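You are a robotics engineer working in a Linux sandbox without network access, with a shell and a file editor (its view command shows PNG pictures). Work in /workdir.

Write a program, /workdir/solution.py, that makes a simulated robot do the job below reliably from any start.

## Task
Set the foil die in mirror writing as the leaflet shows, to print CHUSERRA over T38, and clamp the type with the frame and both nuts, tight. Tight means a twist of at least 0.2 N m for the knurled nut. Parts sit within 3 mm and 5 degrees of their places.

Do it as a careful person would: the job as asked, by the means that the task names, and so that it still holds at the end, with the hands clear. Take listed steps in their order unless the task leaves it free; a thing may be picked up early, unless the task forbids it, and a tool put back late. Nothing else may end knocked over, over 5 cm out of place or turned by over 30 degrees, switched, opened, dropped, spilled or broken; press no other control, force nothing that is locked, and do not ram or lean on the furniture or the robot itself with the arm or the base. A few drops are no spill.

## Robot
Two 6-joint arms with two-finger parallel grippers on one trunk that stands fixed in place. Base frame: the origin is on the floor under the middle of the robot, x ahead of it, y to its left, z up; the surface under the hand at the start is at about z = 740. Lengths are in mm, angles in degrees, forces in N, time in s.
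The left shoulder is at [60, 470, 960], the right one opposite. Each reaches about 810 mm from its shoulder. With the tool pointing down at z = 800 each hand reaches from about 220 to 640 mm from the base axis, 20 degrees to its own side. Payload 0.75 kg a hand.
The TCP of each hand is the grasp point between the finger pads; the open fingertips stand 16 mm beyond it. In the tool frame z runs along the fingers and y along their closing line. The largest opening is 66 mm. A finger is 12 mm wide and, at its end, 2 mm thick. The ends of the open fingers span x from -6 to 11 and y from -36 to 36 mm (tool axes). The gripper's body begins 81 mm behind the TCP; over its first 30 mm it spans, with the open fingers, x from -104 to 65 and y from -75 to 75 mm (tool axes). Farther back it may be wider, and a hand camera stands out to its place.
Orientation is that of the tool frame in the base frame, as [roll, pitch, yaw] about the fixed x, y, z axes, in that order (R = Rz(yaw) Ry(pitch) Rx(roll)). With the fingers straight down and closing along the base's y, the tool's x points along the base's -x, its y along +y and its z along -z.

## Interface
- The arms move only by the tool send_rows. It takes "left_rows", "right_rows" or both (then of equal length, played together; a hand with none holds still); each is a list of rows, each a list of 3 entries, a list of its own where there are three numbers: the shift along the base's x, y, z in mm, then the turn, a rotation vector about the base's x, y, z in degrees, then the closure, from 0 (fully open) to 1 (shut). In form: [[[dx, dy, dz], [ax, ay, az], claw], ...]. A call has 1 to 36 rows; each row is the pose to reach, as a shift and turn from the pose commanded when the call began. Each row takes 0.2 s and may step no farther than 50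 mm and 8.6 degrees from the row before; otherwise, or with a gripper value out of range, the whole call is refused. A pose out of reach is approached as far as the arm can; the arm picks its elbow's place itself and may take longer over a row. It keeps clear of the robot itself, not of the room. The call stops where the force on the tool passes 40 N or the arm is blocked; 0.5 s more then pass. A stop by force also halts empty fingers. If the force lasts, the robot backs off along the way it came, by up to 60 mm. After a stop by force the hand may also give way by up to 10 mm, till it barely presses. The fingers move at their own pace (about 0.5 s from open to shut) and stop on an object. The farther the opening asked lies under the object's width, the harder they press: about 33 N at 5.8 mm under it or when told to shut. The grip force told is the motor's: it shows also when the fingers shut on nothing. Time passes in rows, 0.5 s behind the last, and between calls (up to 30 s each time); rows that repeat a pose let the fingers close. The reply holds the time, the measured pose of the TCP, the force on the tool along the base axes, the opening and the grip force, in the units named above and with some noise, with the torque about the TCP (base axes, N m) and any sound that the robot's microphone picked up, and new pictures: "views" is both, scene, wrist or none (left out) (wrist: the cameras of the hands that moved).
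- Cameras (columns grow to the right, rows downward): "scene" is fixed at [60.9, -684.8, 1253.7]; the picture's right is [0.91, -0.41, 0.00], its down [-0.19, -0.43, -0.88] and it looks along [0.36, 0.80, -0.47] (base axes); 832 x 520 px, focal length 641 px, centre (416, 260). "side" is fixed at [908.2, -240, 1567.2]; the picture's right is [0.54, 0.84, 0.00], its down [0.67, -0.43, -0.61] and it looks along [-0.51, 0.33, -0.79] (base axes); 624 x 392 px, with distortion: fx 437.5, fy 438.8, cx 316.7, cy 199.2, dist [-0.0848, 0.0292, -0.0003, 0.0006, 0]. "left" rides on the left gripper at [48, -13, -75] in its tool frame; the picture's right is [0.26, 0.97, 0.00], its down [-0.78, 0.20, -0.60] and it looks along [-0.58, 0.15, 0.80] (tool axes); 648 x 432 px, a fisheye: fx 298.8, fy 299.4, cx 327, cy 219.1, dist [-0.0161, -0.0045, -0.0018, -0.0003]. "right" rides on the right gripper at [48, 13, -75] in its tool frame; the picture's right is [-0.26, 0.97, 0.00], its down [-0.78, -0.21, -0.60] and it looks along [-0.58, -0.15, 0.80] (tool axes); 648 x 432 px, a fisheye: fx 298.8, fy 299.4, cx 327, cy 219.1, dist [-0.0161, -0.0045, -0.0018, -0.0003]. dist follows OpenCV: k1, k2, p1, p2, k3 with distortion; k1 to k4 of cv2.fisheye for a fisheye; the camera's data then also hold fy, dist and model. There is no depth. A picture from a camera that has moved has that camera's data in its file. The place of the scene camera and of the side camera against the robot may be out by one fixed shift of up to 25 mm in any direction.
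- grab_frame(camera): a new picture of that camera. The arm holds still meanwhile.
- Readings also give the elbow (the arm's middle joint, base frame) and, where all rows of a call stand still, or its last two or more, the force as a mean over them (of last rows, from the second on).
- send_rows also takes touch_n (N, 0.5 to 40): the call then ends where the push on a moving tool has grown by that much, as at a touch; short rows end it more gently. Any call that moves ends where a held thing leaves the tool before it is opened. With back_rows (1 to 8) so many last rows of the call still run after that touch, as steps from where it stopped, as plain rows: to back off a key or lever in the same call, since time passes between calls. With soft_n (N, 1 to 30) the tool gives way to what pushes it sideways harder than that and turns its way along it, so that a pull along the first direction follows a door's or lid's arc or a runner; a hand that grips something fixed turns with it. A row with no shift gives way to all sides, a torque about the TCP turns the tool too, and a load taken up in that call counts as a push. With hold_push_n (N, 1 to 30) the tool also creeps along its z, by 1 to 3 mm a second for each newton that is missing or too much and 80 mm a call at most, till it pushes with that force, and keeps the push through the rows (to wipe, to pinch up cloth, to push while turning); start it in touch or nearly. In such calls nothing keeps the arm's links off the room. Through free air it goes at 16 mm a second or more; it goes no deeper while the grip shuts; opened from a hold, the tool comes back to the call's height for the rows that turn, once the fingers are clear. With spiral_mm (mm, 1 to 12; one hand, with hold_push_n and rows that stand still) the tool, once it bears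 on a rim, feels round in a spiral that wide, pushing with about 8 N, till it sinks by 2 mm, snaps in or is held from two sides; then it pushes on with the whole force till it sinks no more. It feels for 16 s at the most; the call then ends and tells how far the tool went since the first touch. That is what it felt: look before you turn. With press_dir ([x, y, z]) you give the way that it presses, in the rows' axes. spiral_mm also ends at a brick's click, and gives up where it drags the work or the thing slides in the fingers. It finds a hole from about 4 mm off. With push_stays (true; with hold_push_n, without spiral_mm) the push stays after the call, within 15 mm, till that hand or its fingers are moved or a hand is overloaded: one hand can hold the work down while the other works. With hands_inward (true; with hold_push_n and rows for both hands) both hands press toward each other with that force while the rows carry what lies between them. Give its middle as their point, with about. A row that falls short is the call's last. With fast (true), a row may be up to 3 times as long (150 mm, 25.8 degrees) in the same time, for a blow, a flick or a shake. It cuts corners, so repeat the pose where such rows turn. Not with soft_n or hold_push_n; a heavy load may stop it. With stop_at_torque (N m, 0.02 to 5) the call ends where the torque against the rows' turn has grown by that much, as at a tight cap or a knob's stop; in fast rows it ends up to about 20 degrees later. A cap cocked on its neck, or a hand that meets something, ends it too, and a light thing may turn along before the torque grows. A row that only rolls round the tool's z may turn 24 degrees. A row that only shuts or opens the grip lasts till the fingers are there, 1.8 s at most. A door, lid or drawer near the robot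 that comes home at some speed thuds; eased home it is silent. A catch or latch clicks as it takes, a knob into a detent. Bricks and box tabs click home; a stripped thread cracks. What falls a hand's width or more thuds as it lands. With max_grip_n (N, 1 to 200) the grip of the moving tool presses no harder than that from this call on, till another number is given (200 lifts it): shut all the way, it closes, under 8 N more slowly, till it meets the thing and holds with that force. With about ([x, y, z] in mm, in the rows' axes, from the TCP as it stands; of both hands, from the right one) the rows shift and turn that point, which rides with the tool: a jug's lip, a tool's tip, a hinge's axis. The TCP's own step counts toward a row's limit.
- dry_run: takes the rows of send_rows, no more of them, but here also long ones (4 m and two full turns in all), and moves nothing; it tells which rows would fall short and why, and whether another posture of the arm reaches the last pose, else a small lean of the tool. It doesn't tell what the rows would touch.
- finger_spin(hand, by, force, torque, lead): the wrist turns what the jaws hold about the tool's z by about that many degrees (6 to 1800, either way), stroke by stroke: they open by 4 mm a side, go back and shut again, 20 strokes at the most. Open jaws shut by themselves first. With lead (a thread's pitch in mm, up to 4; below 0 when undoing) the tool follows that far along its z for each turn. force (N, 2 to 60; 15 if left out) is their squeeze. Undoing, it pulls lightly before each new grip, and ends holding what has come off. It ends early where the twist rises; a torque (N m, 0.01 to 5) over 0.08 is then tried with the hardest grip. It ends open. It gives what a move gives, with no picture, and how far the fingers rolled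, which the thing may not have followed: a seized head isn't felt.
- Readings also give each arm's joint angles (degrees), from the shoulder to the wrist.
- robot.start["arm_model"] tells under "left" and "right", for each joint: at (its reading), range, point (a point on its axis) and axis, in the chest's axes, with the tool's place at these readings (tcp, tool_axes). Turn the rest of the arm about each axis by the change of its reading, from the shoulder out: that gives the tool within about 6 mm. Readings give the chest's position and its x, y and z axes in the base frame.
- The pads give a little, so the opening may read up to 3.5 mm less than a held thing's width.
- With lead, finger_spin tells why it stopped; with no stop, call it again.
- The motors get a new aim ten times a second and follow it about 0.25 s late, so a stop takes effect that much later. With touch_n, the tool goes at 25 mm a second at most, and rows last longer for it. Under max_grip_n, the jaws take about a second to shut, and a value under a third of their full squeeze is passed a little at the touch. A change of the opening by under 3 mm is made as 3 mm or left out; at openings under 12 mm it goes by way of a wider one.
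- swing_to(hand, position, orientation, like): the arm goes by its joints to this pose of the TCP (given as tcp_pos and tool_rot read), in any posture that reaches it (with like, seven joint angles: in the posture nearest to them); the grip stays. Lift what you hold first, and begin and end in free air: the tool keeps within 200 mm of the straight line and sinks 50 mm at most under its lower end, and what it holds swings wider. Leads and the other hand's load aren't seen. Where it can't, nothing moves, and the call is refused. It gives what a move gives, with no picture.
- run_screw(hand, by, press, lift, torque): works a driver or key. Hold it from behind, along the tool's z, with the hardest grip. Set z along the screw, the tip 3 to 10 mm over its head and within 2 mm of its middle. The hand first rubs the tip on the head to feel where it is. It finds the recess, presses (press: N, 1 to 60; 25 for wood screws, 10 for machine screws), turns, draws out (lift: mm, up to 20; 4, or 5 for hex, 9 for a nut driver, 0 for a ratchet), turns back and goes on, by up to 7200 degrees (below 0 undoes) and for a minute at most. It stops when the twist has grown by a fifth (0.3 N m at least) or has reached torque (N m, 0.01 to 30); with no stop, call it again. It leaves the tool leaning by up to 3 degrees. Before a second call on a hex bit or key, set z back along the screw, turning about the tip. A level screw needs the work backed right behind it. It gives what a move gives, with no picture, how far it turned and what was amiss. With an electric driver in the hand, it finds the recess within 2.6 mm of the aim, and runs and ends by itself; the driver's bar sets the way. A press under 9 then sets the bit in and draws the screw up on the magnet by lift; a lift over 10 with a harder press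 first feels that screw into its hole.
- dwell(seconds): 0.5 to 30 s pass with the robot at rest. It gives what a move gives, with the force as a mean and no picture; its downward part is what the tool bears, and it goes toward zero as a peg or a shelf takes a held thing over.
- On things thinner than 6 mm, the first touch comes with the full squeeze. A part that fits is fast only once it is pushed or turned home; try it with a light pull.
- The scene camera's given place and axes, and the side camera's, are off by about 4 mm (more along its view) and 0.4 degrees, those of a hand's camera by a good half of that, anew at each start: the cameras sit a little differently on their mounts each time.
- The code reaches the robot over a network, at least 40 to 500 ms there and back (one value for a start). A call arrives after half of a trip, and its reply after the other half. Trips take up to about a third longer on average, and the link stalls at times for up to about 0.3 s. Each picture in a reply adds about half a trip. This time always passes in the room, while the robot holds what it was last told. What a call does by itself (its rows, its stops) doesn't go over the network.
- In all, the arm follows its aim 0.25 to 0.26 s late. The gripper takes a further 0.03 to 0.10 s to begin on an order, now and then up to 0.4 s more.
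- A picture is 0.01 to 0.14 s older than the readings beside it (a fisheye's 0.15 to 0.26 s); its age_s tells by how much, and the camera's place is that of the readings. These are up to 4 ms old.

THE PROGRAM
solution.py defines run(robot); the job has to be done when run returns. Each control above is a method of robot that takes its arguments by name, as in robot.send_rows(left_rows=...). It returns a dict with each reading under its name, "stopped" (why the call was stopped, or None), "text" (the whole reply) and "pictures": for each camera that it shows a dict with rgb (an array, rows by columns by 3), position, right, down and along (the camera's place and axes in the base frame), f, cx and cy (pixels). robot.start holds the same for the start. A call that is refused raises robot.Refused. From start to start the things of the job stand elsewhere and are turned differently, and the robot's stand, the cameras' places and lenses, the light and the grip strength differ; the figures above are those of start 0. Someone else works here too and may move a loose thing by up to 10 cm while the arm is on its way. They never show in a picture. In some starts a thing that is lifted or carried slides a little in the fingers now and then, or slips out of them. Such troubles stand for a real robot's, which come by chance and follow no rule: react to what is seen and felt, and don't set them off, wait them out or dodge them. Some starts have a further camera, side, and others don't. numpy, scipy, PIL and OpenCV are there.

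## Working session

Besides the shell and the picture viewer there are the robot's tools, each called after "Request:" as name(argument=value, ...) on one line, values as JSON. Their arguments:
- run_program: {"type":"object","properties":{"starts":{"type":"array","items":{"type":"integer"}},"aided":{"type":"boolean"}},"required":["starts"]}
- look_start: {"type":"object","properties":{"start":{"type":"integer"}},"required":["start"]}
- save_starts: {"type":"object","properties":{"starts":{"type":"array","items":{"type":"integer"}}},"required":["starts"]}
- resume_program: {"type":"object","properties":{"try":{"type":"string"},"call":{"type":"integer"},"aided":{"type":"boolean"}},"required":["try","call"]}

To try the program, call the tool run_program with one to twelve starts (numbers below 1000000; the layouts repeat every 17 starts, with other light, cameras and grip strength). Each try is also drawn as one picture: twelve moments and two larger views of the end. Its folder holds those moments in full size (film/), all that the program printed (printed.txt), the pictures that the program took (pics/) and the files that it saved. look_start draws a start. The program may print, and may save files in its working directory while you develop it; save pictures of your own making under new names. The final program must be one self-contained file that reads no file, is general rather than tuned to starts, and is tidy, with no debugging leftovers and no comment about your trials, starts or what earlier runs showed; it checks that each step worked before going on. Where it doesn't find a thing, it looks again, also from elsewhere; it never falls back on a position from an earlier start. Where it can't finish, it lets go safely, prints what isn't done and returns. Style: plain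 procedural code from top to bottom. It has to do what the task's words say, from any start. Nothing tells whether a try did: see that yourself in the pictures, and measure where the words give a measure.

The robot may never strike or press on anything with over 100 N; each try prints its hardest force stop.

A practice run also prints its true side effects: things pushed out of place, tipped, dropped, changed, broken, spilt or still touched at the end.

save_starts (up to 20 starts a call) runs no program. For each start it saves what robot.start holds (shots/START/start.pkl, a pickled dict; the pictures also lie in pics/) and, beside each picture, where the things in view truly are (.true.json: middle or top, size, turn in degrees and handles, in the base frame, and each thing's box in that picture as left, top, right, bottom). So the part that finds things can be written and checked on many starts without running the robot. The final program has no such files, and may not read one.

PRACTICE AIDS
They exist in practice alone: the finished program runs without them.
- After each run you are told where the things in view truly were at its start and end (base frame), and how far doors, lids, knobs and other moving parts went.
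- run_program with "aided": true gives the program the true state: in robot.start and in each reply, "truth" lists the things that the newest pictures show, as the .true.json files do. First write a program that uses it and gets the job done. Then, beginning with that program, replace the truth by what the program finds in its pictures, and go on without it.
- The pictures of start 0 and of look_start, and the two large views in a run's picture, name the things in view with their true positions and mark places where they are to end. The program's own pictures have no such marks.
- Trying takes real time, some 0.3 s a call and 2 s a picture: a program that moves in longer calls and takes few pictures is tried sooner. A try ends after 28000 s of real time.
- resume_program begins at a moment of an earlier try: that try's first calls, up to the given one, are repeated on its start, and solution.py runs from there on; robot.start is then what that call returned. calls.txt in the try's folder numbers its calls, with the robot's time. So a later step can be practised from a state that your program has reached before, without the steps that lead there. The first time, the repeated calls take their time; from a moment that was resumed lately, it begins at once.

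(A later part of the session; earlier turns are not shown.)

```bash
cd /workdir && wc -l p/*.py && cat p/84_clamp.py
```

```text
    34 p/00_head.py
    77 p/10_geometry.py
    65 p/20_arm.py
   135 p/30_motion.py
   110 p/40_camera.py
   150 p/45_shapes.py
    89 p/50_edges.py
   303 p/55_find.py
   128 p/60_calibrate.py
   130 p/62_room.py
   128 p/65_plan.py
   117 p/70_look.py
   176 p/75_handle.py
   118 p/80_holder.py
   141 p/82_seat.py
   157 p/84_clamp.py
   147 p/90_job.py
  2205 total
# ---------------------------------------------------------------- clamping

NUT_SEAT = FRAME_SEAT + 8
THREAD_START = STUD_TOP - 4
NUT_WIDTH, NUT_JAWS = 24.6, 33.0
# Twists at the wrist in N m, which include some friction of its joint: a nut is snug, is tight, is turned no further.
SNUG, TIGHT, UTMOST = 0.19, 0.3, 0.4


def clamp_seats():
    """The places of the frame and of the two nuts, these at the top of their threads."""
    frame = shift(0, 0, FRAME_SEAT)
    seats = [Record(kind="frame", name="the frame", glyph=None, width=60, tilt=20, shyness=0, put=seat_frame, pose=frame,
                    ways=frame[None, None])]
    for x, name in ((STUD_X, "the first nut"), (-STUD_X, "the second nut")):
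        nut = shift(x, 0, THREAD_START)
        seats.append(Record(kind="nut", name=name, glyph=None, width=NUT_WIDTH, tilt=10, shyness=0, put=seat_nut, pose=nut,
                            ways=nut @ turn(Z, np.arange(0, 360, 30))[:, None]))
    return seats


def feel_in(arm):
    """Lets the hand feel round for the hole and push the load home."""
    S.reply = S.robot.send_rows(**{arm.name + "_rows": [[[0, 0, 0], [0, 0, 0], arm.closure]] * 2},
                                hold_push_n=5, spiral_mm=3, press_dir=[0, 0, -1])
    lose_track()


def put_over_studs(arm, pose, slack=np.inf):
    """Lowers the load over the studs to a pose in the holder. Tells whether it got there; if not, it is lifted again.

    A hand that ends farther aside than the slack has only tipped its load over a stud.
    """
    over = placed(pose, np.r_[pose[:2, 3], STUD_TOP + 7])
    land(arm, tool_for(arm, over), 0.9)
    move(arm, tool_for(arm, shift(0, 0, -15) @ over), pace=1.5)
    if in_holder(arm)[2, 3] > STUD_TOP - 1.4:
        feel_in(arm)
    elif pose[2, 3] < THREAD_START:
        move(arm, tool_for(arm, shift(0, 0, -3) @ pose), pace=2)
    miss = (in_holder(arm) - pose)[:3, 3]
    if miss[2] < 2.6 and norm(miss[:2]) < slack and holding(arm):
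        return True
    move(arm, shift(0, 0, 30) @ arm.goal)
    return False


def height_on_studs(thing, view, likely):
    """How high in the holder a view shows the frame or a nut; infinite if it does not show it over its studs."""
    see_holder(view, place(thing))
    x, lowest = (0, FRAME_SEAT) if thing.kind == "frame" else (thing.seat.pose[0, 3], NUT_SEAT)
    poses = [S.holder.pose @ shift(x, 0, height) for height in (likely, *np.arange(lowest, STUD_TOP + 3, 4))]
    share = refit_from(poses, thing, [view], [0.3, 0.3, 0.3, 0.3, 0.3, 3], (4, 3, 2, 2), 0.05)
    return (inverse(S.holder.pose) @ thing.pose)[2, 3] if share > 0.5 else np.inf


def heights_seen(thing, view, likely):
    """The height of the frame or a nut by a view, and then by as many further ones as are asked for."""
    return (height_on_studs(thing, one, likely) for one in chain([view], close_views(place(thing) + 15 * UP, 3)))


def sits_at(thing, view, height):
    """Whether the frame or a nut is down on its studs to about a height."""
    return any(seen < height + 3.5 for seen in heights_seen(thing, view, height))


def seat_frame(arm, seat, attempt):
    frame = arm.load
    aim_at(arm, shift(0, 45 * (-1) ** attempt, 0) @ seat.pose)
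    if not put_over_studs(arm, seat.pose):
        return False
    frame.pose, S.lined_up = S.holder.pose @ seat.pose, False
    if sits_at(frame, let_go(arm, WIDEST), FRAME_SEAT):
        frame.pose, frame.seat = S.holder.pose @ seat.pose, seat
    else:
        find_again(frame)
    return True


def seat_nut(arm, seat, attempt):
    """Sets the held nut on the top of its thread. One that slides down past the thread lies upside down."""
    nut, ways = arm.load, seat.ways[:, 0]
    pose = ways[effort(arm, tool_for(arm, ways), NUT_JAWS, room_without(nut)).argmin()]
    aim_at(arm, pose)
    if lean(tool_for(arm, pose)) < 158:
        raise Mishap("the nut has swung in the fingers")
    if not put_over_studs(arm, pose, 2.7 + 0.7 * attempt):
        return False
    nut.pose, nut.seat = S.holder.pose @ seat.pose, seat
    view = let_go(arm, NUT_JAWS)
    if not sits_at(nut, view, THREAD_START):
        nut.seat = None
        find_again(nut)
    elif not any(abs(seen - THREAD_START) < 4 for seen in heights_seen(nut, view, THREAD_START)):
        nut.pose, nut.seat = S.holder.pose @ shift(seat.pose[0, 3], 0, NUT_SEAT + 10) @ turn(X, 180), None
    return True


def reach_round(nut, height):
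    """Brings open jaws round a nut on its stud, upright. Gives the arm and the angle by which it has room to turn."""
    for span in (90, 45):
        yaws = np.arange(0, 360, 7.5) - np.linspace(0, span, 5)[:, None]
        tools = shift(nut.seat.pose[0, 3], 0, height) @ turn(Z, yaws) @ DOWN @ shift(-0.5, 0, -PAD[2])
        cost = efforts(S.holder.pose @ tools, NUT_JAWS, room_without(nut)).mean(0)
        if np.isfinite(cost.min()):
            arm, tool = easiest(cost, tools[0])
            set_jaws(arm, NUT_JAWS)
            see_holder(look(arm, overlook(arm, S.holder.pose @ tool)), place(nut))
            land(arm, S.holder.pose @ shift(0, 0, 16) @ tool, 2)
            move(arm, S.holder.pose @ tool, pace=3)
            return arm, span
    raise Unfinished("the fingers have no room to turn a nut")


def stroke(arm, span, limit):
    """Turns the gripped nut clockwise with the wrist alone, in small steps once it resists. Gives the twist that it reached.

    The stroke ends early at a limit of twist, or where the nut begins to pry the fingers open or to push the hand aside.
    """
    start, rest, angle, twists, narrowest = tool_pose(arm)[:3, 3], arm.aim, 0, [0.0], opening(arm)
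    while angle < span:
        angle = min(angle + (22.5 if limit == SNUG and twists[-1] < SNUG - 0.04 else 4), span)
        play(arm, [rest - [0, 0, 0, 0, 0, angle * arm.side]], fast=True)
        twists.append(-forward(arm, read_joints(arm))[:3, 2] @ S.reply[arm.name + "_wrist_torque"])
        narrowest = min(narrowest, opening(arm))
        if np.mean(twists[-2:]) > limit or opening(arm) > narrowest + 0.6 or norm((tool_pose(arm)[:3, 3] - start)[:2]) > 2.5:
            break
    return np.convolve(twists, [0.5, 0.5], "valid").max()


def turn_nut(seat, wanted):
    """One round of strokes on a nut. Tells whether it is down on the frame and has taken the wanted twist.

    Turning lets the other joints creep, so the shoulder is eased off its friction and all aims counter the drift.
    """
    if not fill(seat):
        return False
    nut = part_in(seat)
    arm, span = reach_round(nut, NUT_SEAT + (7 if wanted == SNUG else 5))
    q, centre, arm.direction[1] = joints_for(arm, arm.goal), arm.goal[:3, 3], 0
    rest = q - lag(arm, q)
    for _ in range(14 if wanted == SNUG else 2):
        play(arm, [rest] * 2, fast=True)
        gripped = abs(set_jaws(arm, 0) + 0.9 - NUT_WIDTH) < 2.8
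        twist = stroke(arm, span, SNUG if wanted == SNUG else UTMOST) if gripped else 0
        set_jaws(arm, NUT_JAWS)
        arm.goal = tool_pose(arm)
        if not gripped or twist > wanted or norm(arm.goal[:3, 3] - centre) > 4:
            break
        rest = rest - (read_joints(arm) - q) * [0.4, 0.4, 0.4, 0.4, 0.4, 0]
    view = let_go(arm, NUT_JAWS)
    if not gripped and not sits_at(nut, view, THREAD_START):
        nut.seat = None
        find_again(nut)
    return twist > wanted and sits_at(nut, view, NUT_SEAT)
```

```bash
cd /workdir && cat p/00_head.py p/90_job.py p/75_handle.py
```

```text
"""Sets CHUSERRA over T38 in the type holder, then clamps the type with the frame and both nuts.

Lengths are in mm and angles in degrees. A pose is a 4 x 4 matrix in the base frame; most helpers also take stacks of them.
"""
from contextlib import suppress
from itertools import chain

import cv2
import numpy as np
from scipy.optimize import least_squares
from scipy.spatial.transform import Rotation

TABLE = 740.0
MAT = TABLE + 8


class Record:
    """Holds named values."""

    def __init__(self, **values):
        vars(self).update(values)


class Mishap(Exception):
    """Raised when a step did not work and has to be tried anew."""


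class Unfinished(Exception):
    """Raised when the job cannot be taken any further."""


S = Record()  # what the robot knows during one run


# ---------------------------------------------------------------- the job

def plan_clearing(thing, seat):
    """A neighbour that keeps the hand from a thing, and the plan to move it aside; or no plan."""
    neighbours = [other for other in near(thing, 200) if other in movable() or other.kind == "type" and other.seat and not S.frame.seat]
    neighbours.sort(key=lambda other: norm(place(other) - place(thing)))
    for count, neighbour in enumerate(neighbours, 1):
        wanted = plan_move(thing, seat, neighbours[:count])
        if wanted:
            S.reserved = S.reserved + [apply(thing.pose @ wanted.grip @ wanted.twist, np.r_[BODY_POINTS, spread(FINGER_POINTS, WIDEST)])]
            plan = plan_move(neighbour, None)
            if plan:
                neighbour.seat = None
                return neighbour, plan
    return thing, None


def advance(thing, seat):
    """Moves a thing once: into its seat if it can, else to a better place; or first clears a neighbour out of its way."""
    plan = plan_move(thing, seat)
    if not plan:
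        thing, plan = plan_clearing(thing, seat)
    if not plan and thing is S.frame:
        rake_frame()
    elif not plan:
        raise Unfinished("a part cannot be gripped")
    elif not pick(thing, plan):
        S.vain.append(thing.pose @ plan.grip)
    elif not plan.seat:
        put_down(plan.arm, plan)
    elif not any(seat.put(plan.arm, seat, attempt) for attempt in range(4)):
        raise Mishap("the part does not go in")


def give_way(seat):
    """Counts as loose what keeps a type from its empty seat: the types that follow it in its row, and the frame."""
    for thing in of_kind("type", "frame"):
        if thing is S.frame or thing.seat and thing.seat.pose[1, 3] == seat.pose[1, 3] and thing.seat.pose[0, 3] < seat.pose[0, 3]:
            thing.seat = None


def holder_is_clear():
    """Tells whether nothing lies loose on the holder. If anything does, it moves one thing to the mat, the frame first."""
    strays = [thing for thing in movable() if gap_to_plate(thing, S.holder.pose[None, None])[0] == 0]
    if strays:
        advance(S.frame if S.frame in strays else strays[0], None)
    return not strays


def take_stock():
    """Finds out anew which types and nuts lie about, in case that one was taken for another."""
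    S.surveys += 1
    if S.surveys > 3:
        raise Unfinished("the part was not found")
    views = survey()
    forget(*[thing for thing in movable() if thing is not S.frame])
    clear_up(views)


def fill(seat):
    """One step towards having the right part in a seat. Tells whether it is there."""
    part = part_in(seat)
    if seat.kind == "type" and not part:
        give_way(seat)
    if not holder_in_reach() or not holder_is_clear():
        return False
    if part:
        return seat.kind != "type" or not seat.crooked or adjust_type(part)
    spot = (S.holder.pose @ seat.pose)[:3, 3]
    matching = [thing for thing in loose(seat.kind) if thing.glyph == seat.glyph]
    unread = [thing for thing in loose("type") if not thing.glyph and seat.kind == "type"]
    if matching:
        advance(min(matching, key=lambda thing: norm(place(thing) - spot)), seat)
    elif any(not thing.examined for thing in unread):
        examine(place(next(thing for thing in unread if not thing.examined)))
    elif unread:
        advance(max(unread, key=lambda thing: lean(thing.pose)), None)
    elif not search(spot):
        take_stock()
    return False


def cover_rows(types, seat):
    """One step towards having the frame down over both rows, which are checked before, after, and after any mishap."""
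    if np.abs(difference(S.frame.pose, S.holder.pose @ seat.pose)).max() < 3:
        S.frame.seat = seat
    S.lined_up = S.lined_up or rows_in_order(types)
    return S.lined_up and fill(seat)


def persist(what, step, *arguments):
    """Repeats a step until it tells that all is done, getting over mishaps on the way."""
    troubled, S.task = False, what
    for _ in range(40):
        try:
            if troubled:
                recover()
                troubled = False
            if step(*arguments):
                return
        except (Mishap, S.robot.Refused):
            troubled = True
    raise Unfinished("too many tries")


def find_parts():
    views = get_bearings()
    locate(S.holder, views)
    locate(S.frame, views)
    with suppress(Mishap):
        clear_up(views)


def set_die(types, frame, nuts):
    for seat in types:
        persist("setting " + seat.name, fill, seat)
    persist("lining up the type and putting on the frame", cover_rows, types, frame)
    for seat in nuts:
        persist("putting on " + seat.name, fill, seat)
    for twist in (SNUG, TIGHT, TIGHT):
        for seat in nuts:
            persist("tightening " + seat.name, turn_nut, seat, twist)


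def do_job():
    find_parts()
    persist("bringing the holder within reach", holder_in_reach)
    frame, *nuts = clamp_seats()
    set_die(type_seats(), frame, nuts)


def run(robot):
    S.robot, S.reply, S.task = robot, robot.start, "finding the parts"
    S.things, S.reserved, S.vain, S.lined_up, S.surveys = [], [], [], False, 0
    S.arms = [Record(name=name, side=side, shoulder=np.array([60.0, 470 * side, 960]), error=np.zeros(9), bias=np.zeros((2, 6)),
                     direction=np.ones(6), closure=0.0, force=FIRM, mat_colour=(0, 0), load=None, parked=True, astray=False)
              for name, side in (("left", 1), ("right", -1))]
    S.holder = Record(kind="holder", shape=HOLDER_SHAPE, pose=np.eye(4), glyph=None, seat=None, target=None)
    S.frame = Record(kind="frame", shape=FRAME_SHAPE, pose=np.eye(4), glyph=None, seat=None)
    try:
        do_job()
    except Exception as trouble:
        print(f"Not done: {S.task} and all that follows ({trouble}).")
    for step in (set_aside, lower_load, park):
        for arm in S.arms:
            with suppress(Mishap, Unfinished, robot.Refused):
                step(arm)
# ---------------------------------------------------------------- taking things up and setting them down

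def overlook(arm, tool):
    """A pose back from a tool pose, from which the camera sees its place and in which the hand is clear."""
    pose = tool @ shift(-8, 0, -45)
    return raised(arm, pose, pose[2, 3] + max(8 - clearance(arm, pose, room_without(arm.load).wide), 0))


def still_there(thing, view):
    """Brings a thing's pose up to date from a close view. Tells whether the view shows it, and not clearly another type."""
    if thing.kind == "frame":
        spread = LEVEL if lean(thing.pose) < 3 else FREE
        return refit(thing, [view], spread, (9, 6, 4, 3, 2, 2)) > 0.5
    if thing.glyph and not lying(thing):
        score, _, glyph, pose = match_face(thing.pose, view, WIDTHS)
        if score < 0.86:
            score, _, glyph, pose = match_face(thing.pose, view, [thing.glyph])
        if score < 0.7 or glyph != thing.glyph:
            return False
        thing.pose = pose
        settle(thing, [view])
        return True
    if thing.kind == "nut":
        refit(thing, [view], FREE if thing.tipped else LEVEL, (10, 7, 5))
    mark_solids(view)
    return settle(thing, [view]) > 0.75 or covered([view], thing.kind, thing.pose[None])[1][0] > 0.4


def find_again(thing):
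    """Looks for a thing that is not where it was thought to be."""
    spot = place(thing)
    if thing.kind in ("holder", "frame"):
        locate(thing, list(close_views(spot + 70 * UP, 3)))
    else:
        forget(thing)
        if not examine(spot):
            search(np.r_[spot[:2], MAT + 10])


def close_on(arm, tool, width, force=FIRM):
    """Comes in along the fingers to a tool pose and shuts them. Tells whether they meet something of about that width."""
    land(arm, tool @ shift(0, 0, -20), 0.9, tool[:3, 2])
    move(arm, tool, pace=3)
    return abs(set_jaws(arm, 0, force) + 0.8 - width) < 2.8


def pull(arm, step, tolerance):
    """Slides what the fingers hold by a level step, making up for the give of the joints. Tells how far it went."""
    start = tool_pose(arm)
    end = shift(*step) @ start
    for _ in range(3):
        if norm((end - tool_pose(arm))[:2, 3]) > tolerance:
            move(arm, true_pose(arm, joints_for(arm, arm.goal) + joints_for(arm, end) - read_joints(arm)))
    relax(arm)
    return (tool_pose(arm) - start)[:3, 3] * [1, 1, 0]


def lift(arm):
    """Takes the load up. From near the table's edge it is first carried inwards, low over the mat, as far as there is room."""
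    room, bottom = room_without(arm.load), apply(arm.load.pose, arm.load.shape.points)[:, 2].min()
    low = shift(0, 0, 12 + max(MAT - bottom, 0)) @ arm.goal
    steps = np.stack(grid(np.arange(0, 71, 10), np.arange(-60, 61, 10), 0), 1) @ S.mat.pose[:3, :3].T
    ways = np.array([shift(*(steps * share).T) @ low for share in np.linspace(0.1, 1, 10)])
    free = (clearance(arm, ways, room.roomy).min(0) > 4) & np.isfinite(effort(arm, ways[-1], opening(arm), room))
    gain = np.where(free, brink(place(arm.load)[None]) - brink(place(arm.load) + steps) - norm(steps) / 5, 0)
    inward = [low, ways[-1, gain.argmax()]] if gain.max() > 5 else []
    move(arm, *inward, shift(0, 0, 30) @ (inward[-1] if inward else arm.goal))


def pick(thing, plan):
    """Takes a thing up as planned. Tells whether it did; if not, it has learnt something that calls for a new plan."""
    arm, expected = plan.arm, thing.pose
    set_jaws(arm, plan.jaws)
    view = look(arm, overlook(arm, thing.pose @ plan.grip @ plan.twist))
    if not still_there(thing, view):
        find_again(thing)
        return False
    change = difference(thing.pose, expected)
    if norm(change[:3]) > 10 or norm(change[3:]) > 5 or clear_up([view], around(place(thing), 45)) or thing not in S.things:
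        return False
    tool = thing.pose @ plan.grip @ plan.twist
    if not close_on(arm, tool, plan.width, FIRM if thing is S.frame else GENTLE):
        let_go(arm, plan.jaws)
        find_again(thing)
        return False
    x, _, z = (inverse(tool_pose(arm)) @ tool)[:3, 3]
    arm.load, arm.hold, arm.width = thing, shift(x, 0, z) @ inverse(plan.grip), opening(arm)
    lift(arm)
    return True


def holding(arm):
    return arm.load is not None and abs(opening(arm) - arm.width) < 3


def see_load(arm, view):
    """Finds how the load lies in the fingers, where it may have slid or swung."""
    thing, tool = arm.load, tool_pose(arm)
    if not holding(arm):
        raise Mishap("the load is lost")
    slips = [shift(x, 0, z) for x, z in ((0, 0), (3, 0), (-3, 0), (0, -3), (0, 3), (0, 6))]
    slips += [turn(Y, swing * side) for swing in ((12, 25, 40) if thing.kind == "nut" else (12,)) for side in (1, -1)]
    poses = tool @ shift(*PAD) @ slips @ shift(*-PAD) @ arm.hold
    refit_from(poses, thing, [view], [1, 5, 1, 2, 0.4, 2], (7, 5, 3, 2, 2), 0.06, axes=tool, pivot=apply(tool, PAD[None])[0])
    arm.hold = inverse(tool) @ thing.pose


def let_go(arm, jaws):
    """Opens the fingers and draws them back. Gives a view of what they have left."""
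    relax(arm)
    set_jaws(arm, jaws)
    arm.load, tool = None, tool_pose(arm)
    move(arm, tool @ shift(0, 0, -22), overlook(arm, tool), pace=5, views="wrist")
    return new_view(arm)


def put_down(arm, plan):
    """Sets the load down on a free place of the mat."""
    thing = arm.load
    for _ in range(4):
        target = best_place(arm, plan)
        if target is None:
            raise Unfinished("no free place to set a part down")
        view = look(arm, overlook(arm, target @ inverse(arm.hold)))
        see_load(arm, view)
        view.clear &= ~painted(view, corners(thing), 8)
        if not find_bodies([view], around(target[:3, 3], 110 if thing.kind == "frame" else 35)):
            break
    tool = target @ inverse(arm.hold)
    move(arm, shift(0, 0, 10) @ tool, pace=5)
    move(arm, shift(0, 0, -3) @ tool, pace=2)
    thing.pose, thing.tipped = placed(target, (tool_pose(arm) @ arm.hold)[:3, 3]), False
    thing.pose = levelled(thing.pose, MAT) if lean(target) < 45 else rested(thing.pose[None], thing.shape.points)[0]
    view = let_go(arm, min(arm.width + PLAY + 2, WIDEST))
    if thing.kind == "type" and standing(thing):
        read_face(thing, [view])
    if not still_there(thing, view) or thing.kind == "type" and standing(thing) and not thing.glyph:
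        find_again(thing)


def set_aside(arm):
    """Sets down whatever the hand holds, upright if it can."""
    if holding(arm):
        postures = np.r_[UPRIGHT, LYING["type"]] if arm.load.kind == "type" else UPRIGHT
        places, left = free_places(arm.load, postures, 24, room_without(arm.load))
        put_down(arm, Record(places=places, left=left + lean(places) / 10, grip=inverse(arm.hold), width=arm.width))


def lower_load(arm):
    """Lowers whatever the hand holds onto what lies under it, and lets go."""
    if holding(arm):
        gap = headroom(room_without(arm.load).tight, tool_pose(arm) @ arm.hold, arm.load.shape.points)
        move(arm, shift(0, 0, -gap) @ tool_pose(arm))
        let_go(arm, min(arm.width + PLAY, WIDEST))


def recover():
    """After a mishap: lifts the hands clear, sets down what they still hold, and looks for what they have lost and for the holder."""
    S.lined_up = False
    for arm in S.arms:
        thing = arm.load
        if thing and not holding(arm):
            thing.pose, arm.load = tool_pose(arm) @ arm.hold, None
        if arm.astray or thing:
            if not arm.load:
                set_jaws(arm, min(opening(arm) + PLAY, WIDEST))
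            move(arm, raised(arm, arm.goal, max(MAT + 85, arm.goal[2, 3] + 10)))
            anchor(arm, arm.goal)
        if arm.load:
            set_aside(arm)
        elif thing:
            thing.pose[2, 3] = MAT
            find_again(thing)
    find_again(S.holder)
```

```bash
cd /workdir && cat tr.sh && grep -n "" runs/031_start52/trace.txt | wc -l && bash tr.sh 031_start52 480 700 200 | head -150
```

```text
# tr.sh run from to [width]: condensed trace
grep -vE "find_bodies -> \[v[0-9]*\]\[\]|land ->|in_holder|find_plates \[" runs/$1/trace.txt | sed -E 's/ +/ /g; s/\[ /[/g; s/ \]/]/g' | awk -v a=$2 -v b=$3 '$1>=a && $1<=b' | cut -c1-${4:-150}
1220
 483 1764 see_holder v131 <holder [449.5 -20.5 767.8] yaw -71.4 lean 0 |holder d[-1.5 -1.5 -0.2] yaw -71 tilt 0> s0.97
 484 1770 see_holder v132 <holder [449.8 -20.5 767.8] yaw -71.3 lean 0 |holder d[-1.2 -1.5 -0.2] yaw -71 tilt 0> s1.00
 484 1770 check_type -> R True -0.0 [-0. 0.1]/[-8 -1] [0. 0.3]/[-1 0] (4s)
 493 1813 see_holder v133 <holder [450.3 -21.2 768.2] yaw -71.2 lean 0 |holder d[-0.7 -2.2 0.2] yaw -71 tilt 0> s0.98
 493 1813 see_holder v134 <holder [450.3 -21.1 768.5] yaw -71.0 lean 0 |holder d[-0.7 -2.1 0.5] yaw -71 tilt 0> s0.80
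 493 1813 check_type -> H True 0.8 [0.8 0.]/[0 0] [0.8 0.3]/[-4 -7] 
 493 1813 see_holder v136 <holder [449.8 -20.5 767.7] yaw -71.2 lean 0 |holder d[-1.2 -1.5 -0.3] yaw -71 tilt 0> s0.93
 493 1813 check_type -> 8 True 0.5 [0.5 0.2]/[0 -5] [0.5 0.]/[-4 -5] 
 493 1813 check_type -> T True 0.4 [0.2 -0.2]/[-2 -4] [0.5 -0.2]/[1 2] 
 493 1813 check_type -> 3 True 1.0 [1. -0.2]/[-1 -4] [1. -0.2]/[-6 -5] 
 493 1813 check_type -> C True 0.4 [0.3 0.3]/[-1 0] [0.5 0.1]/[-5 -7] 
 493 1813 see_holder v135 <holder [449.9 -20.6 767.5] yaw -71.5 lean 0 |holder d[-1.1 -1.6 -0.5] yaw -71 tilt 0> s1.00
 493 1813 check_type -> R True 0.1 [0.3 0.]/[0 -1] [0. 0.2]/[2 -7] 
 493 1813 check_type -> E True 1.8 [1.8 0.5]/[-1 -7] [1.8 0.2]/[2 0] 
 493 1813 check_type -> R True 0.0 [0. 0.5]/[0 -7] [0. 0.3]/[-1 -1] 
 493 1813 check_type -> A True 0.0 [-0. -0.3]/[-1 -7] [0. -0.2]/[1 -1] 
 493 1813 check_type -> U True 1.1 [1. 0.]/[1 0] [1.3 -0.]/[-3 -7] 
 493 1813 check_type -> S True 1.5 [1.5 0.1]/[2 0] [1.5 0.3]/[-2 -7] 
 493 1813 advance <frame [616.6 200.1 752.1] yaw 9.6 lean 5 |frame d[-0.4 -1.9 1.1] yaw 10 tilt 5> seat the frame
 493 1813 plan_move -> plan(left w60.0 j66.0 th20 tw0 SEAT) 
 496 1829 still_there -> True v137 <frame [617.1 199.8 751.4] yaw 9.6 lean 5 |frame d[0.1 -2.2 0.4] yaw 10 tilt 5> 
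 502 1845 STOPPED stopped in row 10 (left hand): the held thing left the tool; the commanded pose is now the measured one
 502 1848 pick raises Mishap('stopped in row 10 (left hand): the held thing left the tool; the commanded pose is now the measured one')
 502 1848 advance raises Mishap('stopped in row 10 (left hand): the held thing left the tool; the commanded pose is now the measured one')
 502 1848 recover
 505 1854 find_again <frame [617.1 199.2 752.] yaw 9.8 lean 4 |frame d[0.1 -2.8 1.] yaw 10 tilt 5>
 509 1870 locate <frame [617.1 199.2 752.] yaw 9.8 lean 4 |frame d[0.1 -2.8 1.] yaw 10 tilt 5> [v138 v139 v140]
 509 1870 find_plate -> True <frame [616. 200.3 751.1] yaw 9.7 lean 5 |frame d[-1. -1.7 0.1] yaw 10 tilt 5> (4s)
 512 1878 find_again <holder [450.3 -21. 768.5] yaw -71.0 lean 0 |holder d[-0.7 -2. 0.5] yaw -71 tilt 0>
 518 1905 locate <holder [450.3 -21. 768.5] yaw -71.0 lean 0 |holder d[-0.7 -2. 0.5] yaw -71 tilt 0> [v141 v142 v143]
 518 1905 find_plate -> True <holder [449.9 -20.9 768.] yaw -71.0 lean 0 |holder d[-1.1 -1.9 -0.] yaw -71 tilt 0> 
 526 1942 see_holder v144 <holder [450.3 -21.4 768.1] yaw -71.2 lean 0 |holder d[-0.7 -2.4 0.1] yaw -71 tilt 0> s0.98
 526 1942 see_holder v145 <holder [450. -21.4 768.2] yaw -70.9 lean 0 |holder d[-1. -2.4 0.2] yaw -71 tilt 0> s0.82
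 526 1942 check_type -> H True 0.7 [0.8 -0.]/[0 0] [0.7 0.2]/[-4 -7] 
 526 1942 see_holder v147 <holder [449.5 -20.6 767.5] yaw -71.3 lean 0 |holder d[-1.5 -1.6 -0.5] yaw -71 tilt 0> s0.93
 526 1942 check_type -> 8 True 0.5 [0.5 0.2]/[0 -4] [0.5 0.]/[-5 -5] 
 526 1942 check_type -> T True 0.4 [0.3 -0.3]/[-2 -4] [0.5 -0.2]/[1 2] 
 526 1942 check_type -> 3 True 0.9 [0.7 -0.3]/[-1 -4] [1. -0.2]/[-6 -5] 
 526 1942 see_holder v146 <holder [449.7 -20.6 767.5] yaw -71.4 lean 0 |holder d[-1.3 -1.6 -0.5] yaw -71 tilt 0> s1.00
 526 1942 check_type -> C True 0.3 [0.3 0.2]/[-5 -7] [0.2 0.1]/[-6 -1] 
 526 1942 check_type -> R True 0.2 [0.3 0.]/[0 -1] [0.2 0.2]/[-3 -8] 
 526 1942 check_type -> E True 1.7 [1.8 0.3]/[-1 -7] [1.7 0.2]/[-2 -1] 
 526 1942 check_type -> R True 0.0 [0. 0.2]/[-1 -1] [0. 0.2]/[0 -7] 
 526 1942 check_type -> A True 0.0 [0. -0.2]/[1 -1] [0. -0.5]/[-2 -8] 
 526 1942 check_type -> U True 1.0 [1. -0.]/[1 0] [1. -0.1]/[-3 -7] 
 526 1942 check_type -> S True 1.5 [1.5 0.2]/[2 0] [1.5 0.2]/[-2 -7] 
 526 1942 advance <frame [616. 200.3 751.1] yaw 9.7 lean 5 |frame d[-1. -1.7 0.1] yaw 10 tilt 5> seat the frame
 526 1942 plan_move -> plan(left w60.0 j66.0 th20 tw0 SEAT) 
 529 1957 still_there -> True v148 <frame [616.4 200.6 751.4] yaw 9.6 lean 5 |frame d[-0.6 -1.4 0.4] yaw 10 tilt 5> 
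 537 1984 pick -> True width 59.5 (25s)
 537 1984 seat_frame left seat the frame 0
 539 1999 see_load -> v149 <frame [483.1 13.8 810.3] yaw -71.0 lean 0 |frame d[-0.9 -1.2 0.3] yaw -71 tilt 1> hold [1.6 -0. 19.5] 
 539 1999 see_holder v149 <holder [449.1 -19.9 766.6] yaw -71.3 lean 0 |holder d[-1.9 -0.9 -1.4] yaw -71 tilt 0> s0.93
 546 2021 see_holder v150 <holder [449.5 -20.5 767.6] yaw -71.3 lean 0 |holder d[-1.5 -1.5 -0.4] yaw -71 tilt 0> s1.00
 546 2021 height_on_studs -> frame 21.3 likely 21.0 s0.97 v150 <frame [449.5 -20.8 772.9] yaw -71.2 lean 0 |frame d[-1.5 -0.8 -0.1] yaw -71 tilt 0> 
 554 2060 see_holder v151 <holder [450.2 -21. 768.1] yaw -71.2 lean 0 |holder d[-0.8 -2. 0.1] yaw -71 tilt 0> s0.92
 554 2060 see_holder v152 <holder [450. -21.9 768.1] yaw -70.6 lean 0 |holder d[-1. -2.9 0.1] yaw -71 tilt 0> s0.72
 554 2060 check_type -> H True 0.3 [0.2 0.2]/[0 -1] [0.3 0.3]/[-4 -7] 
 554 2060 see_holder v154 <holder [450. -21.2 767.4] yaw -71.3 lean 0 |holder d[-1. -2.2 -0.6] yaw -71 tilt 0> s0.86
 554 2060 check_type -> 8 True -0.1 [-0.2 0.2]/[0 -4] [-0. 0.]/[-5 -5] 
 554 2060 check_type -> T True -0.4 [-0.5 -0.3]/[-2 -4] [-0.3 -0.]/[1 2] 
 554 2060 check_type -> 3 True 0.3 [0. 0.]/[-1 -4] [0.5 -0.2]/[-6 -5] 
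 554 2060 see_holder v153 <holder [449.9 -22.5 768.] yaw -71.5 lean 0 |holder d[-1.1 -3.5 -0.] yaw -71 tilt 0> s0.99
 554 2060 check_type -> C True -0.4 [-0.2 0.2]/[-5 -7] [-0.5 -0.]/[-6 -1] 
 554 2060 check_type -> R True -0.5 [-0.5 0.2]/[0 -1] [-0.5 0.7]/[1 -7] 
 554 2060 check_type -> E True 1.2 [1.3 0.5]/[2 -1] [1.2 0.5]/[-1 -7] 
 554 2060 check_type -> R True -0.8 [-0.7 0.2]/[-1 -1] [-0.8 0.5]/[0 -7] 
 554 2060 check_type -> A True -0.8 [-0.8 -0.3]/[1 -1] [-0.8 -0.2]/[-2 -7] 
 554 2060 check_type -> U True 0.5 [0.5 0.]/[1 0] [0.5 -0.]/[-3 -7] 
 554 2060 check_type -> S True 0.7 [0.7 0.2]/[2 -1] [0.8 0.5]/[-2 -7] 
 554 2060 ===== putting on the first nut
 554 2060 advance <nut [445.2 -203.7 752.9] yaw 11.4 lean 0 |nut d[-0.8 -1.7 -0.1] yaw -1 tilt 0> seat the first nut
 554 2060 plan_move -> plan(right w24.6 j34.6 th0 tw0 SEAT) 
 557 2076 still_there -> True v155 <nut [445.7 -203.6 753.] yaw 11.4 lean 0 |nut d[-0.3 -1.6 -0.] yaw -1 tilt 0> 
 562 2092 pick -> True width 25.3 (18s)
 562 2092 seat_nut right seat the first nut 0
 563 2097 see_load -> v156 <nut [470.8 -86.6 833.9] yaw 79.4 lean 0 |nut d[-0.2 -2.6 0.9] yaw 67 tilt 0> hold [2.1 0.1 16.9] 
 563 2097 see_holder v156 <holder [450. -21.7 768.1] yaw -71.1 lean 0 |holder d[-1. -2.7 0.1] yaw -71 tilt 0> s0.78
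 566 2106 feel_in right
 567 2106 STOPPED stopped in row 2 (right hand): it sank and bears again, or is held from two sides; the commanded pose is now the measured one
 570 2121 see_holder v157 <holder [449.9 -22. 768.3] yaw -71.4 lean 0 |holder d[-1.1 -2. 0.3] yaw -71 tilt 0> s0.80
 570 2121 height_on_studs -> nut 38.0 likely 36.0 s0.97 v157 <nut [474. -93.3 791.3] yaw -71.4 lean 0 |nut d[-1. -3.3 2.3] yaw 89 tilt 0> 
 570 2121 height_on_studs -> nut 38.0 likely 36.0 s0.97 v157 <nut [474. -93.3 791.3] yaw -71.4 lean 0 |nut d[-1. -3.3 2.3] yaw 89 tilt 0> 
 570 2121 ===== putting on the second nut
 570 2121 advance <nut [464.9 -264.5 753.] yaw 18.5 lean 0 |nut d[-1.1 -1.5 -0.] yaw -81 tilt 0> seat the second nut
 570 2121 plan_move -> plan(right w24.6 j34.6 th30 tw0 put) (4s)
 573 2136 still_there -> True v158 <nut [465.3 -263.6 753.] yaw 18.5 lean 0 |nut d[-0.7 -0.6 -0.] yaw -81 tilt 0> 
 578 2151 pick -> True width 25.3 (18s)
 578 2151 put_down right plan(right w24.6 j34.6 th30 tw0 put)
 579 2158 see_load -> v159 <nut [387.2 107. 796.2] yaw 119.8 lean 0 |nut d[-1.8 -3. 1.2] yaw 20 tilt 1> hold [5.2 0.1 19.9] 
 584 2170 still_there -> True v160 <nut [396.9 123.1 753.1] yaw 119.7 lean 0 |nut d[-1.1 -0.9 0.1] yaw 21 tilt 0> 
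 584 2170 advance <nut [396.9 123.1 753.1] yaw 119.7 lean 0 |nut d[-1.1 -0.9 0.1] yaw 21 tilt 0> seat the second nut
 584 2170 plan_move -> plan(left w24.6 j34.6 th0 tw0 SEAT) 
 588 2184 still_there -> True v161 <nut [397.1 123.9 753.1] yaw 119.7 lean 0 |nut d[-0.9 -0.1 0.1] yaw 21 tilt 0> 
 593 2203 pick -> True width 25.2 (18s)
 593 2203 seat_nut left seat the second nut 0
 594 2207 see_load -> v162 <nut [433.5 49.5 832.5] yaw 168.4 lean 1 |nut d[-1.5 -0.5 1.5] yaw 70 tilt 0> hold [2.4 -0. 17.5] 
 594 2207 see_holder v162 <holder [449.5 -21.8 768.6] yaw -71.5 lean 0 |holder d[-1.5 -1.8 0.6] yaw -71 tilt 0> s0.82
 598 2220 feel_in left
 602 2245 see_holder v163 <holder [449.7 -21.4 768.5] yaw -71.6 lean 0 |holder d[-1.3 -1.4 0.5] yaw -71 tilt 0> s0.83
 602 2245 height_on_studs -> nut inf likely 36.0 s0.31 v163 <nut [425.9 49.8 788.] yaw -71.6 lean 0 |nut d[3.9 12.8 -1.] yaw -13 tilt 90> 
 604 2252 see_holder v164 <holder [449.7 -21. 767.9] yaw -71.5 lean 0 |holder d[-1.3 -1. -0.1] yaw -71 tilt 0> s0.99
 604 2252 height_on_studs -> nut 39.8 likely 36.0 s0.60 v164 <nut [425.8 50.1 792.7] yaw -71.5 lean 0 |nut d[3.8 13.1 3.7] yaw -13 tilt 90> 
 606 2261 see_holder v165 <holder [450. -21.7 767.5] yaw -71.3 lean 0 |holder d[-1. -1.7 -0.5] yaw -71 tilt 0> s0.91
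 606 2261 height_on_studs -> nut inf likely 36.0 s0.44 v165 <nut [426. 49.5 782.7] yaw -71.3 lean 0 |nut d[4. 12.5 -6.3] yaw -13 tilt 90> 
 607 2268 see_holder v166 <holder [449.5 -21.1 767.8] yaw -71.5 lean 0 |holder d[-1.5 -1.1 -0.2] yaw -71 tilt 0> s0.94
 607 2268 height_on_studs -> nut inf likely 36.0 s0.44 v166 <nut [425.6 50.1 784.3] yaw -71.5 lean 0 |nut d[3.6 13.1 -4.7] yaw -13 tilt 90> 
 607 2268 find_again <nut [425.6 50.1 784.3] yaw -71.5 lean 0 |nut d[3.6 13.1 -4.7] yaw -13 tilt 90>
 607 2268 examine [425.6 50.1 784.3]
 611 2287 find_bodies -> [v167 v168 v169][<nut [420.7 36.2 789.4] yaw 168.6 lean 90 |nut d[-1.3 -0.8 0.4] yaw -13 tilt 90>] 
 611 2287 advance <nut [420.7 36.2 789.4] yaw 168.6 lean 90 |nut d[-1.3 -0.8 0.4] yaw -13 tilt 90> None
 611 2287 plan_move -> plan(left w24.6 j36.6 th50 tw15 put) (10s)
 614 2309 still_there -> True v170 <nut [420.8 36.1 789.4] yaw 167.3 lean 90 |nut d[-1.2 -0.9 0.4] yaw -13 tilt 90> 
 620 2331 pick -> True width 25.7 (24s)
 620 2331 put_down left plan(left w24.6 j36.6 th50 tw15 put)
 621 2338 see_load -> v171 <nut [452.5 130.8 795.2] yaw 29.3 lean 24 |nut d[-0.5 -5.2 -2.8] yaw 134 tilt 153> hold [5.2 0. 24.1] 
 626 2351 still_there -> True v172 <nut [441.7 125.5 753.1] yaw 29.7 lean 0 |nut d[-0.3 -1.5 0.1] yaw 133 tilt 180> 
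 626 2351 advance <nut [441.7 125.5 753.1] yaw 29.7 lean 0 |nut d[-0.3 -1.5 0.1] yaw 133 tilt 180> seat the second nut
 626 2351 plan_move -> plan(left w24.6 j34.6 th0 tw0 SEAT) 
 628 2359 still_there -> True v173 <nut [441.1 126.1 753.1] yaw 29.7 lean 0 |nut d[-0.9 -0.9 0.1] yaw 133 tilt 180> 
 637 2390 pick -> True width 24.0 (23s)
 637 2390 seat_nut left seat the second nut 0
 638 2393 see_load -> v174 <nut [434.3 48.8 833.9] yaw 48.5 lean 0 |nut d[-1.7 -1.2 0.9] yaw 151 tilt 179> hold [1. 0. 16.2] 
 638 2393 see_holder v174 <holder [449.3 -21.6 768.2] yaw -71.4 lean 0 |holder d[-1.7 -1.6 0.2] yaw -71 tilt 0> s0.86
 644 2414 feel_in left
 645 2414 STOPPED stopped in row 2 (left hand): it sank and bears again, or is held from two sides; the commanded pose is now the measured one
 648 2427 see_holder v175 <holder [449.5 -21.1 767.9] yaw -71.6 lean 0 |holder d[-1.5 -1.1 -0.1] yaw -71 tilt 0> s0.87
 648 2427 height_on_studs -> nut 30.6 likely 36.0 s0.93 v175 <nut [425.6 49.9 783.5] yaw -71.6 lean 0 |nut d[-1.4 -1.1 1.5] yaw 146 tilt 180> 
 648 2427 height_on_studs -> nut 30.6 likely 36.0 s0.96 v175 <nut [425.6 49.9 783.7] yaw -71.6 lean 0 |nut d[-1.4 -1.1 1.7] yaw 146 tilt 180> 
 650 2434 see_holder v176 <holder [449.6 -21.3 767.8] yaw -71.5 lean 0 |holder d[-1.4 -1.3 -0.2] yaw -71 tilt 0> s0.98
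 650 2434 height_on_studs -> nut 33.4 likely 36.0 s0.90 v176 <nut [425.9 50. 786.3] yaw -71.5 lean 0 |nut d[-1.1 -1. 4.3] yaw 146 tilt 180> 
 650 2434 ===== tightening the first nut
 654 2450 see_holder v177 <holder [449.7 -21.6 768.2] yaw -71.2 lean 0 |holder d[-1.3 -1.6 0.2] yaw -71 tilt 0> s0.74
 663 2467 stroke -> 0.06 q5 22/90 w 23.1 f 25.8 at [75.2 0.5 36.9] (8s)
 670 2476 stroke -> 0.03 q5 23/90 w 23.1 f 26.1 at [75.5 0.9 36.3] (8s)
 677 2484 stroke -> 0.05 q5 23/90 w 23.1 f 25.9 at [75.3 0.2 36.5] (8s)
 683 2492 stroke -> 0.09 q5 0/90 w 23.1 f 26.2 at [74.1 1.8 36.5] (8s)
 690 2500 stroke -> 0.04 q5 23/90 w 24.8 f 26.4 at [75.2 1.4 37.5] (9s)
 697 2509 stroke -> 0.08 q5 23/90 w 24.8 f 26.2 at [75.2 1.5 37.3] (9s)
```

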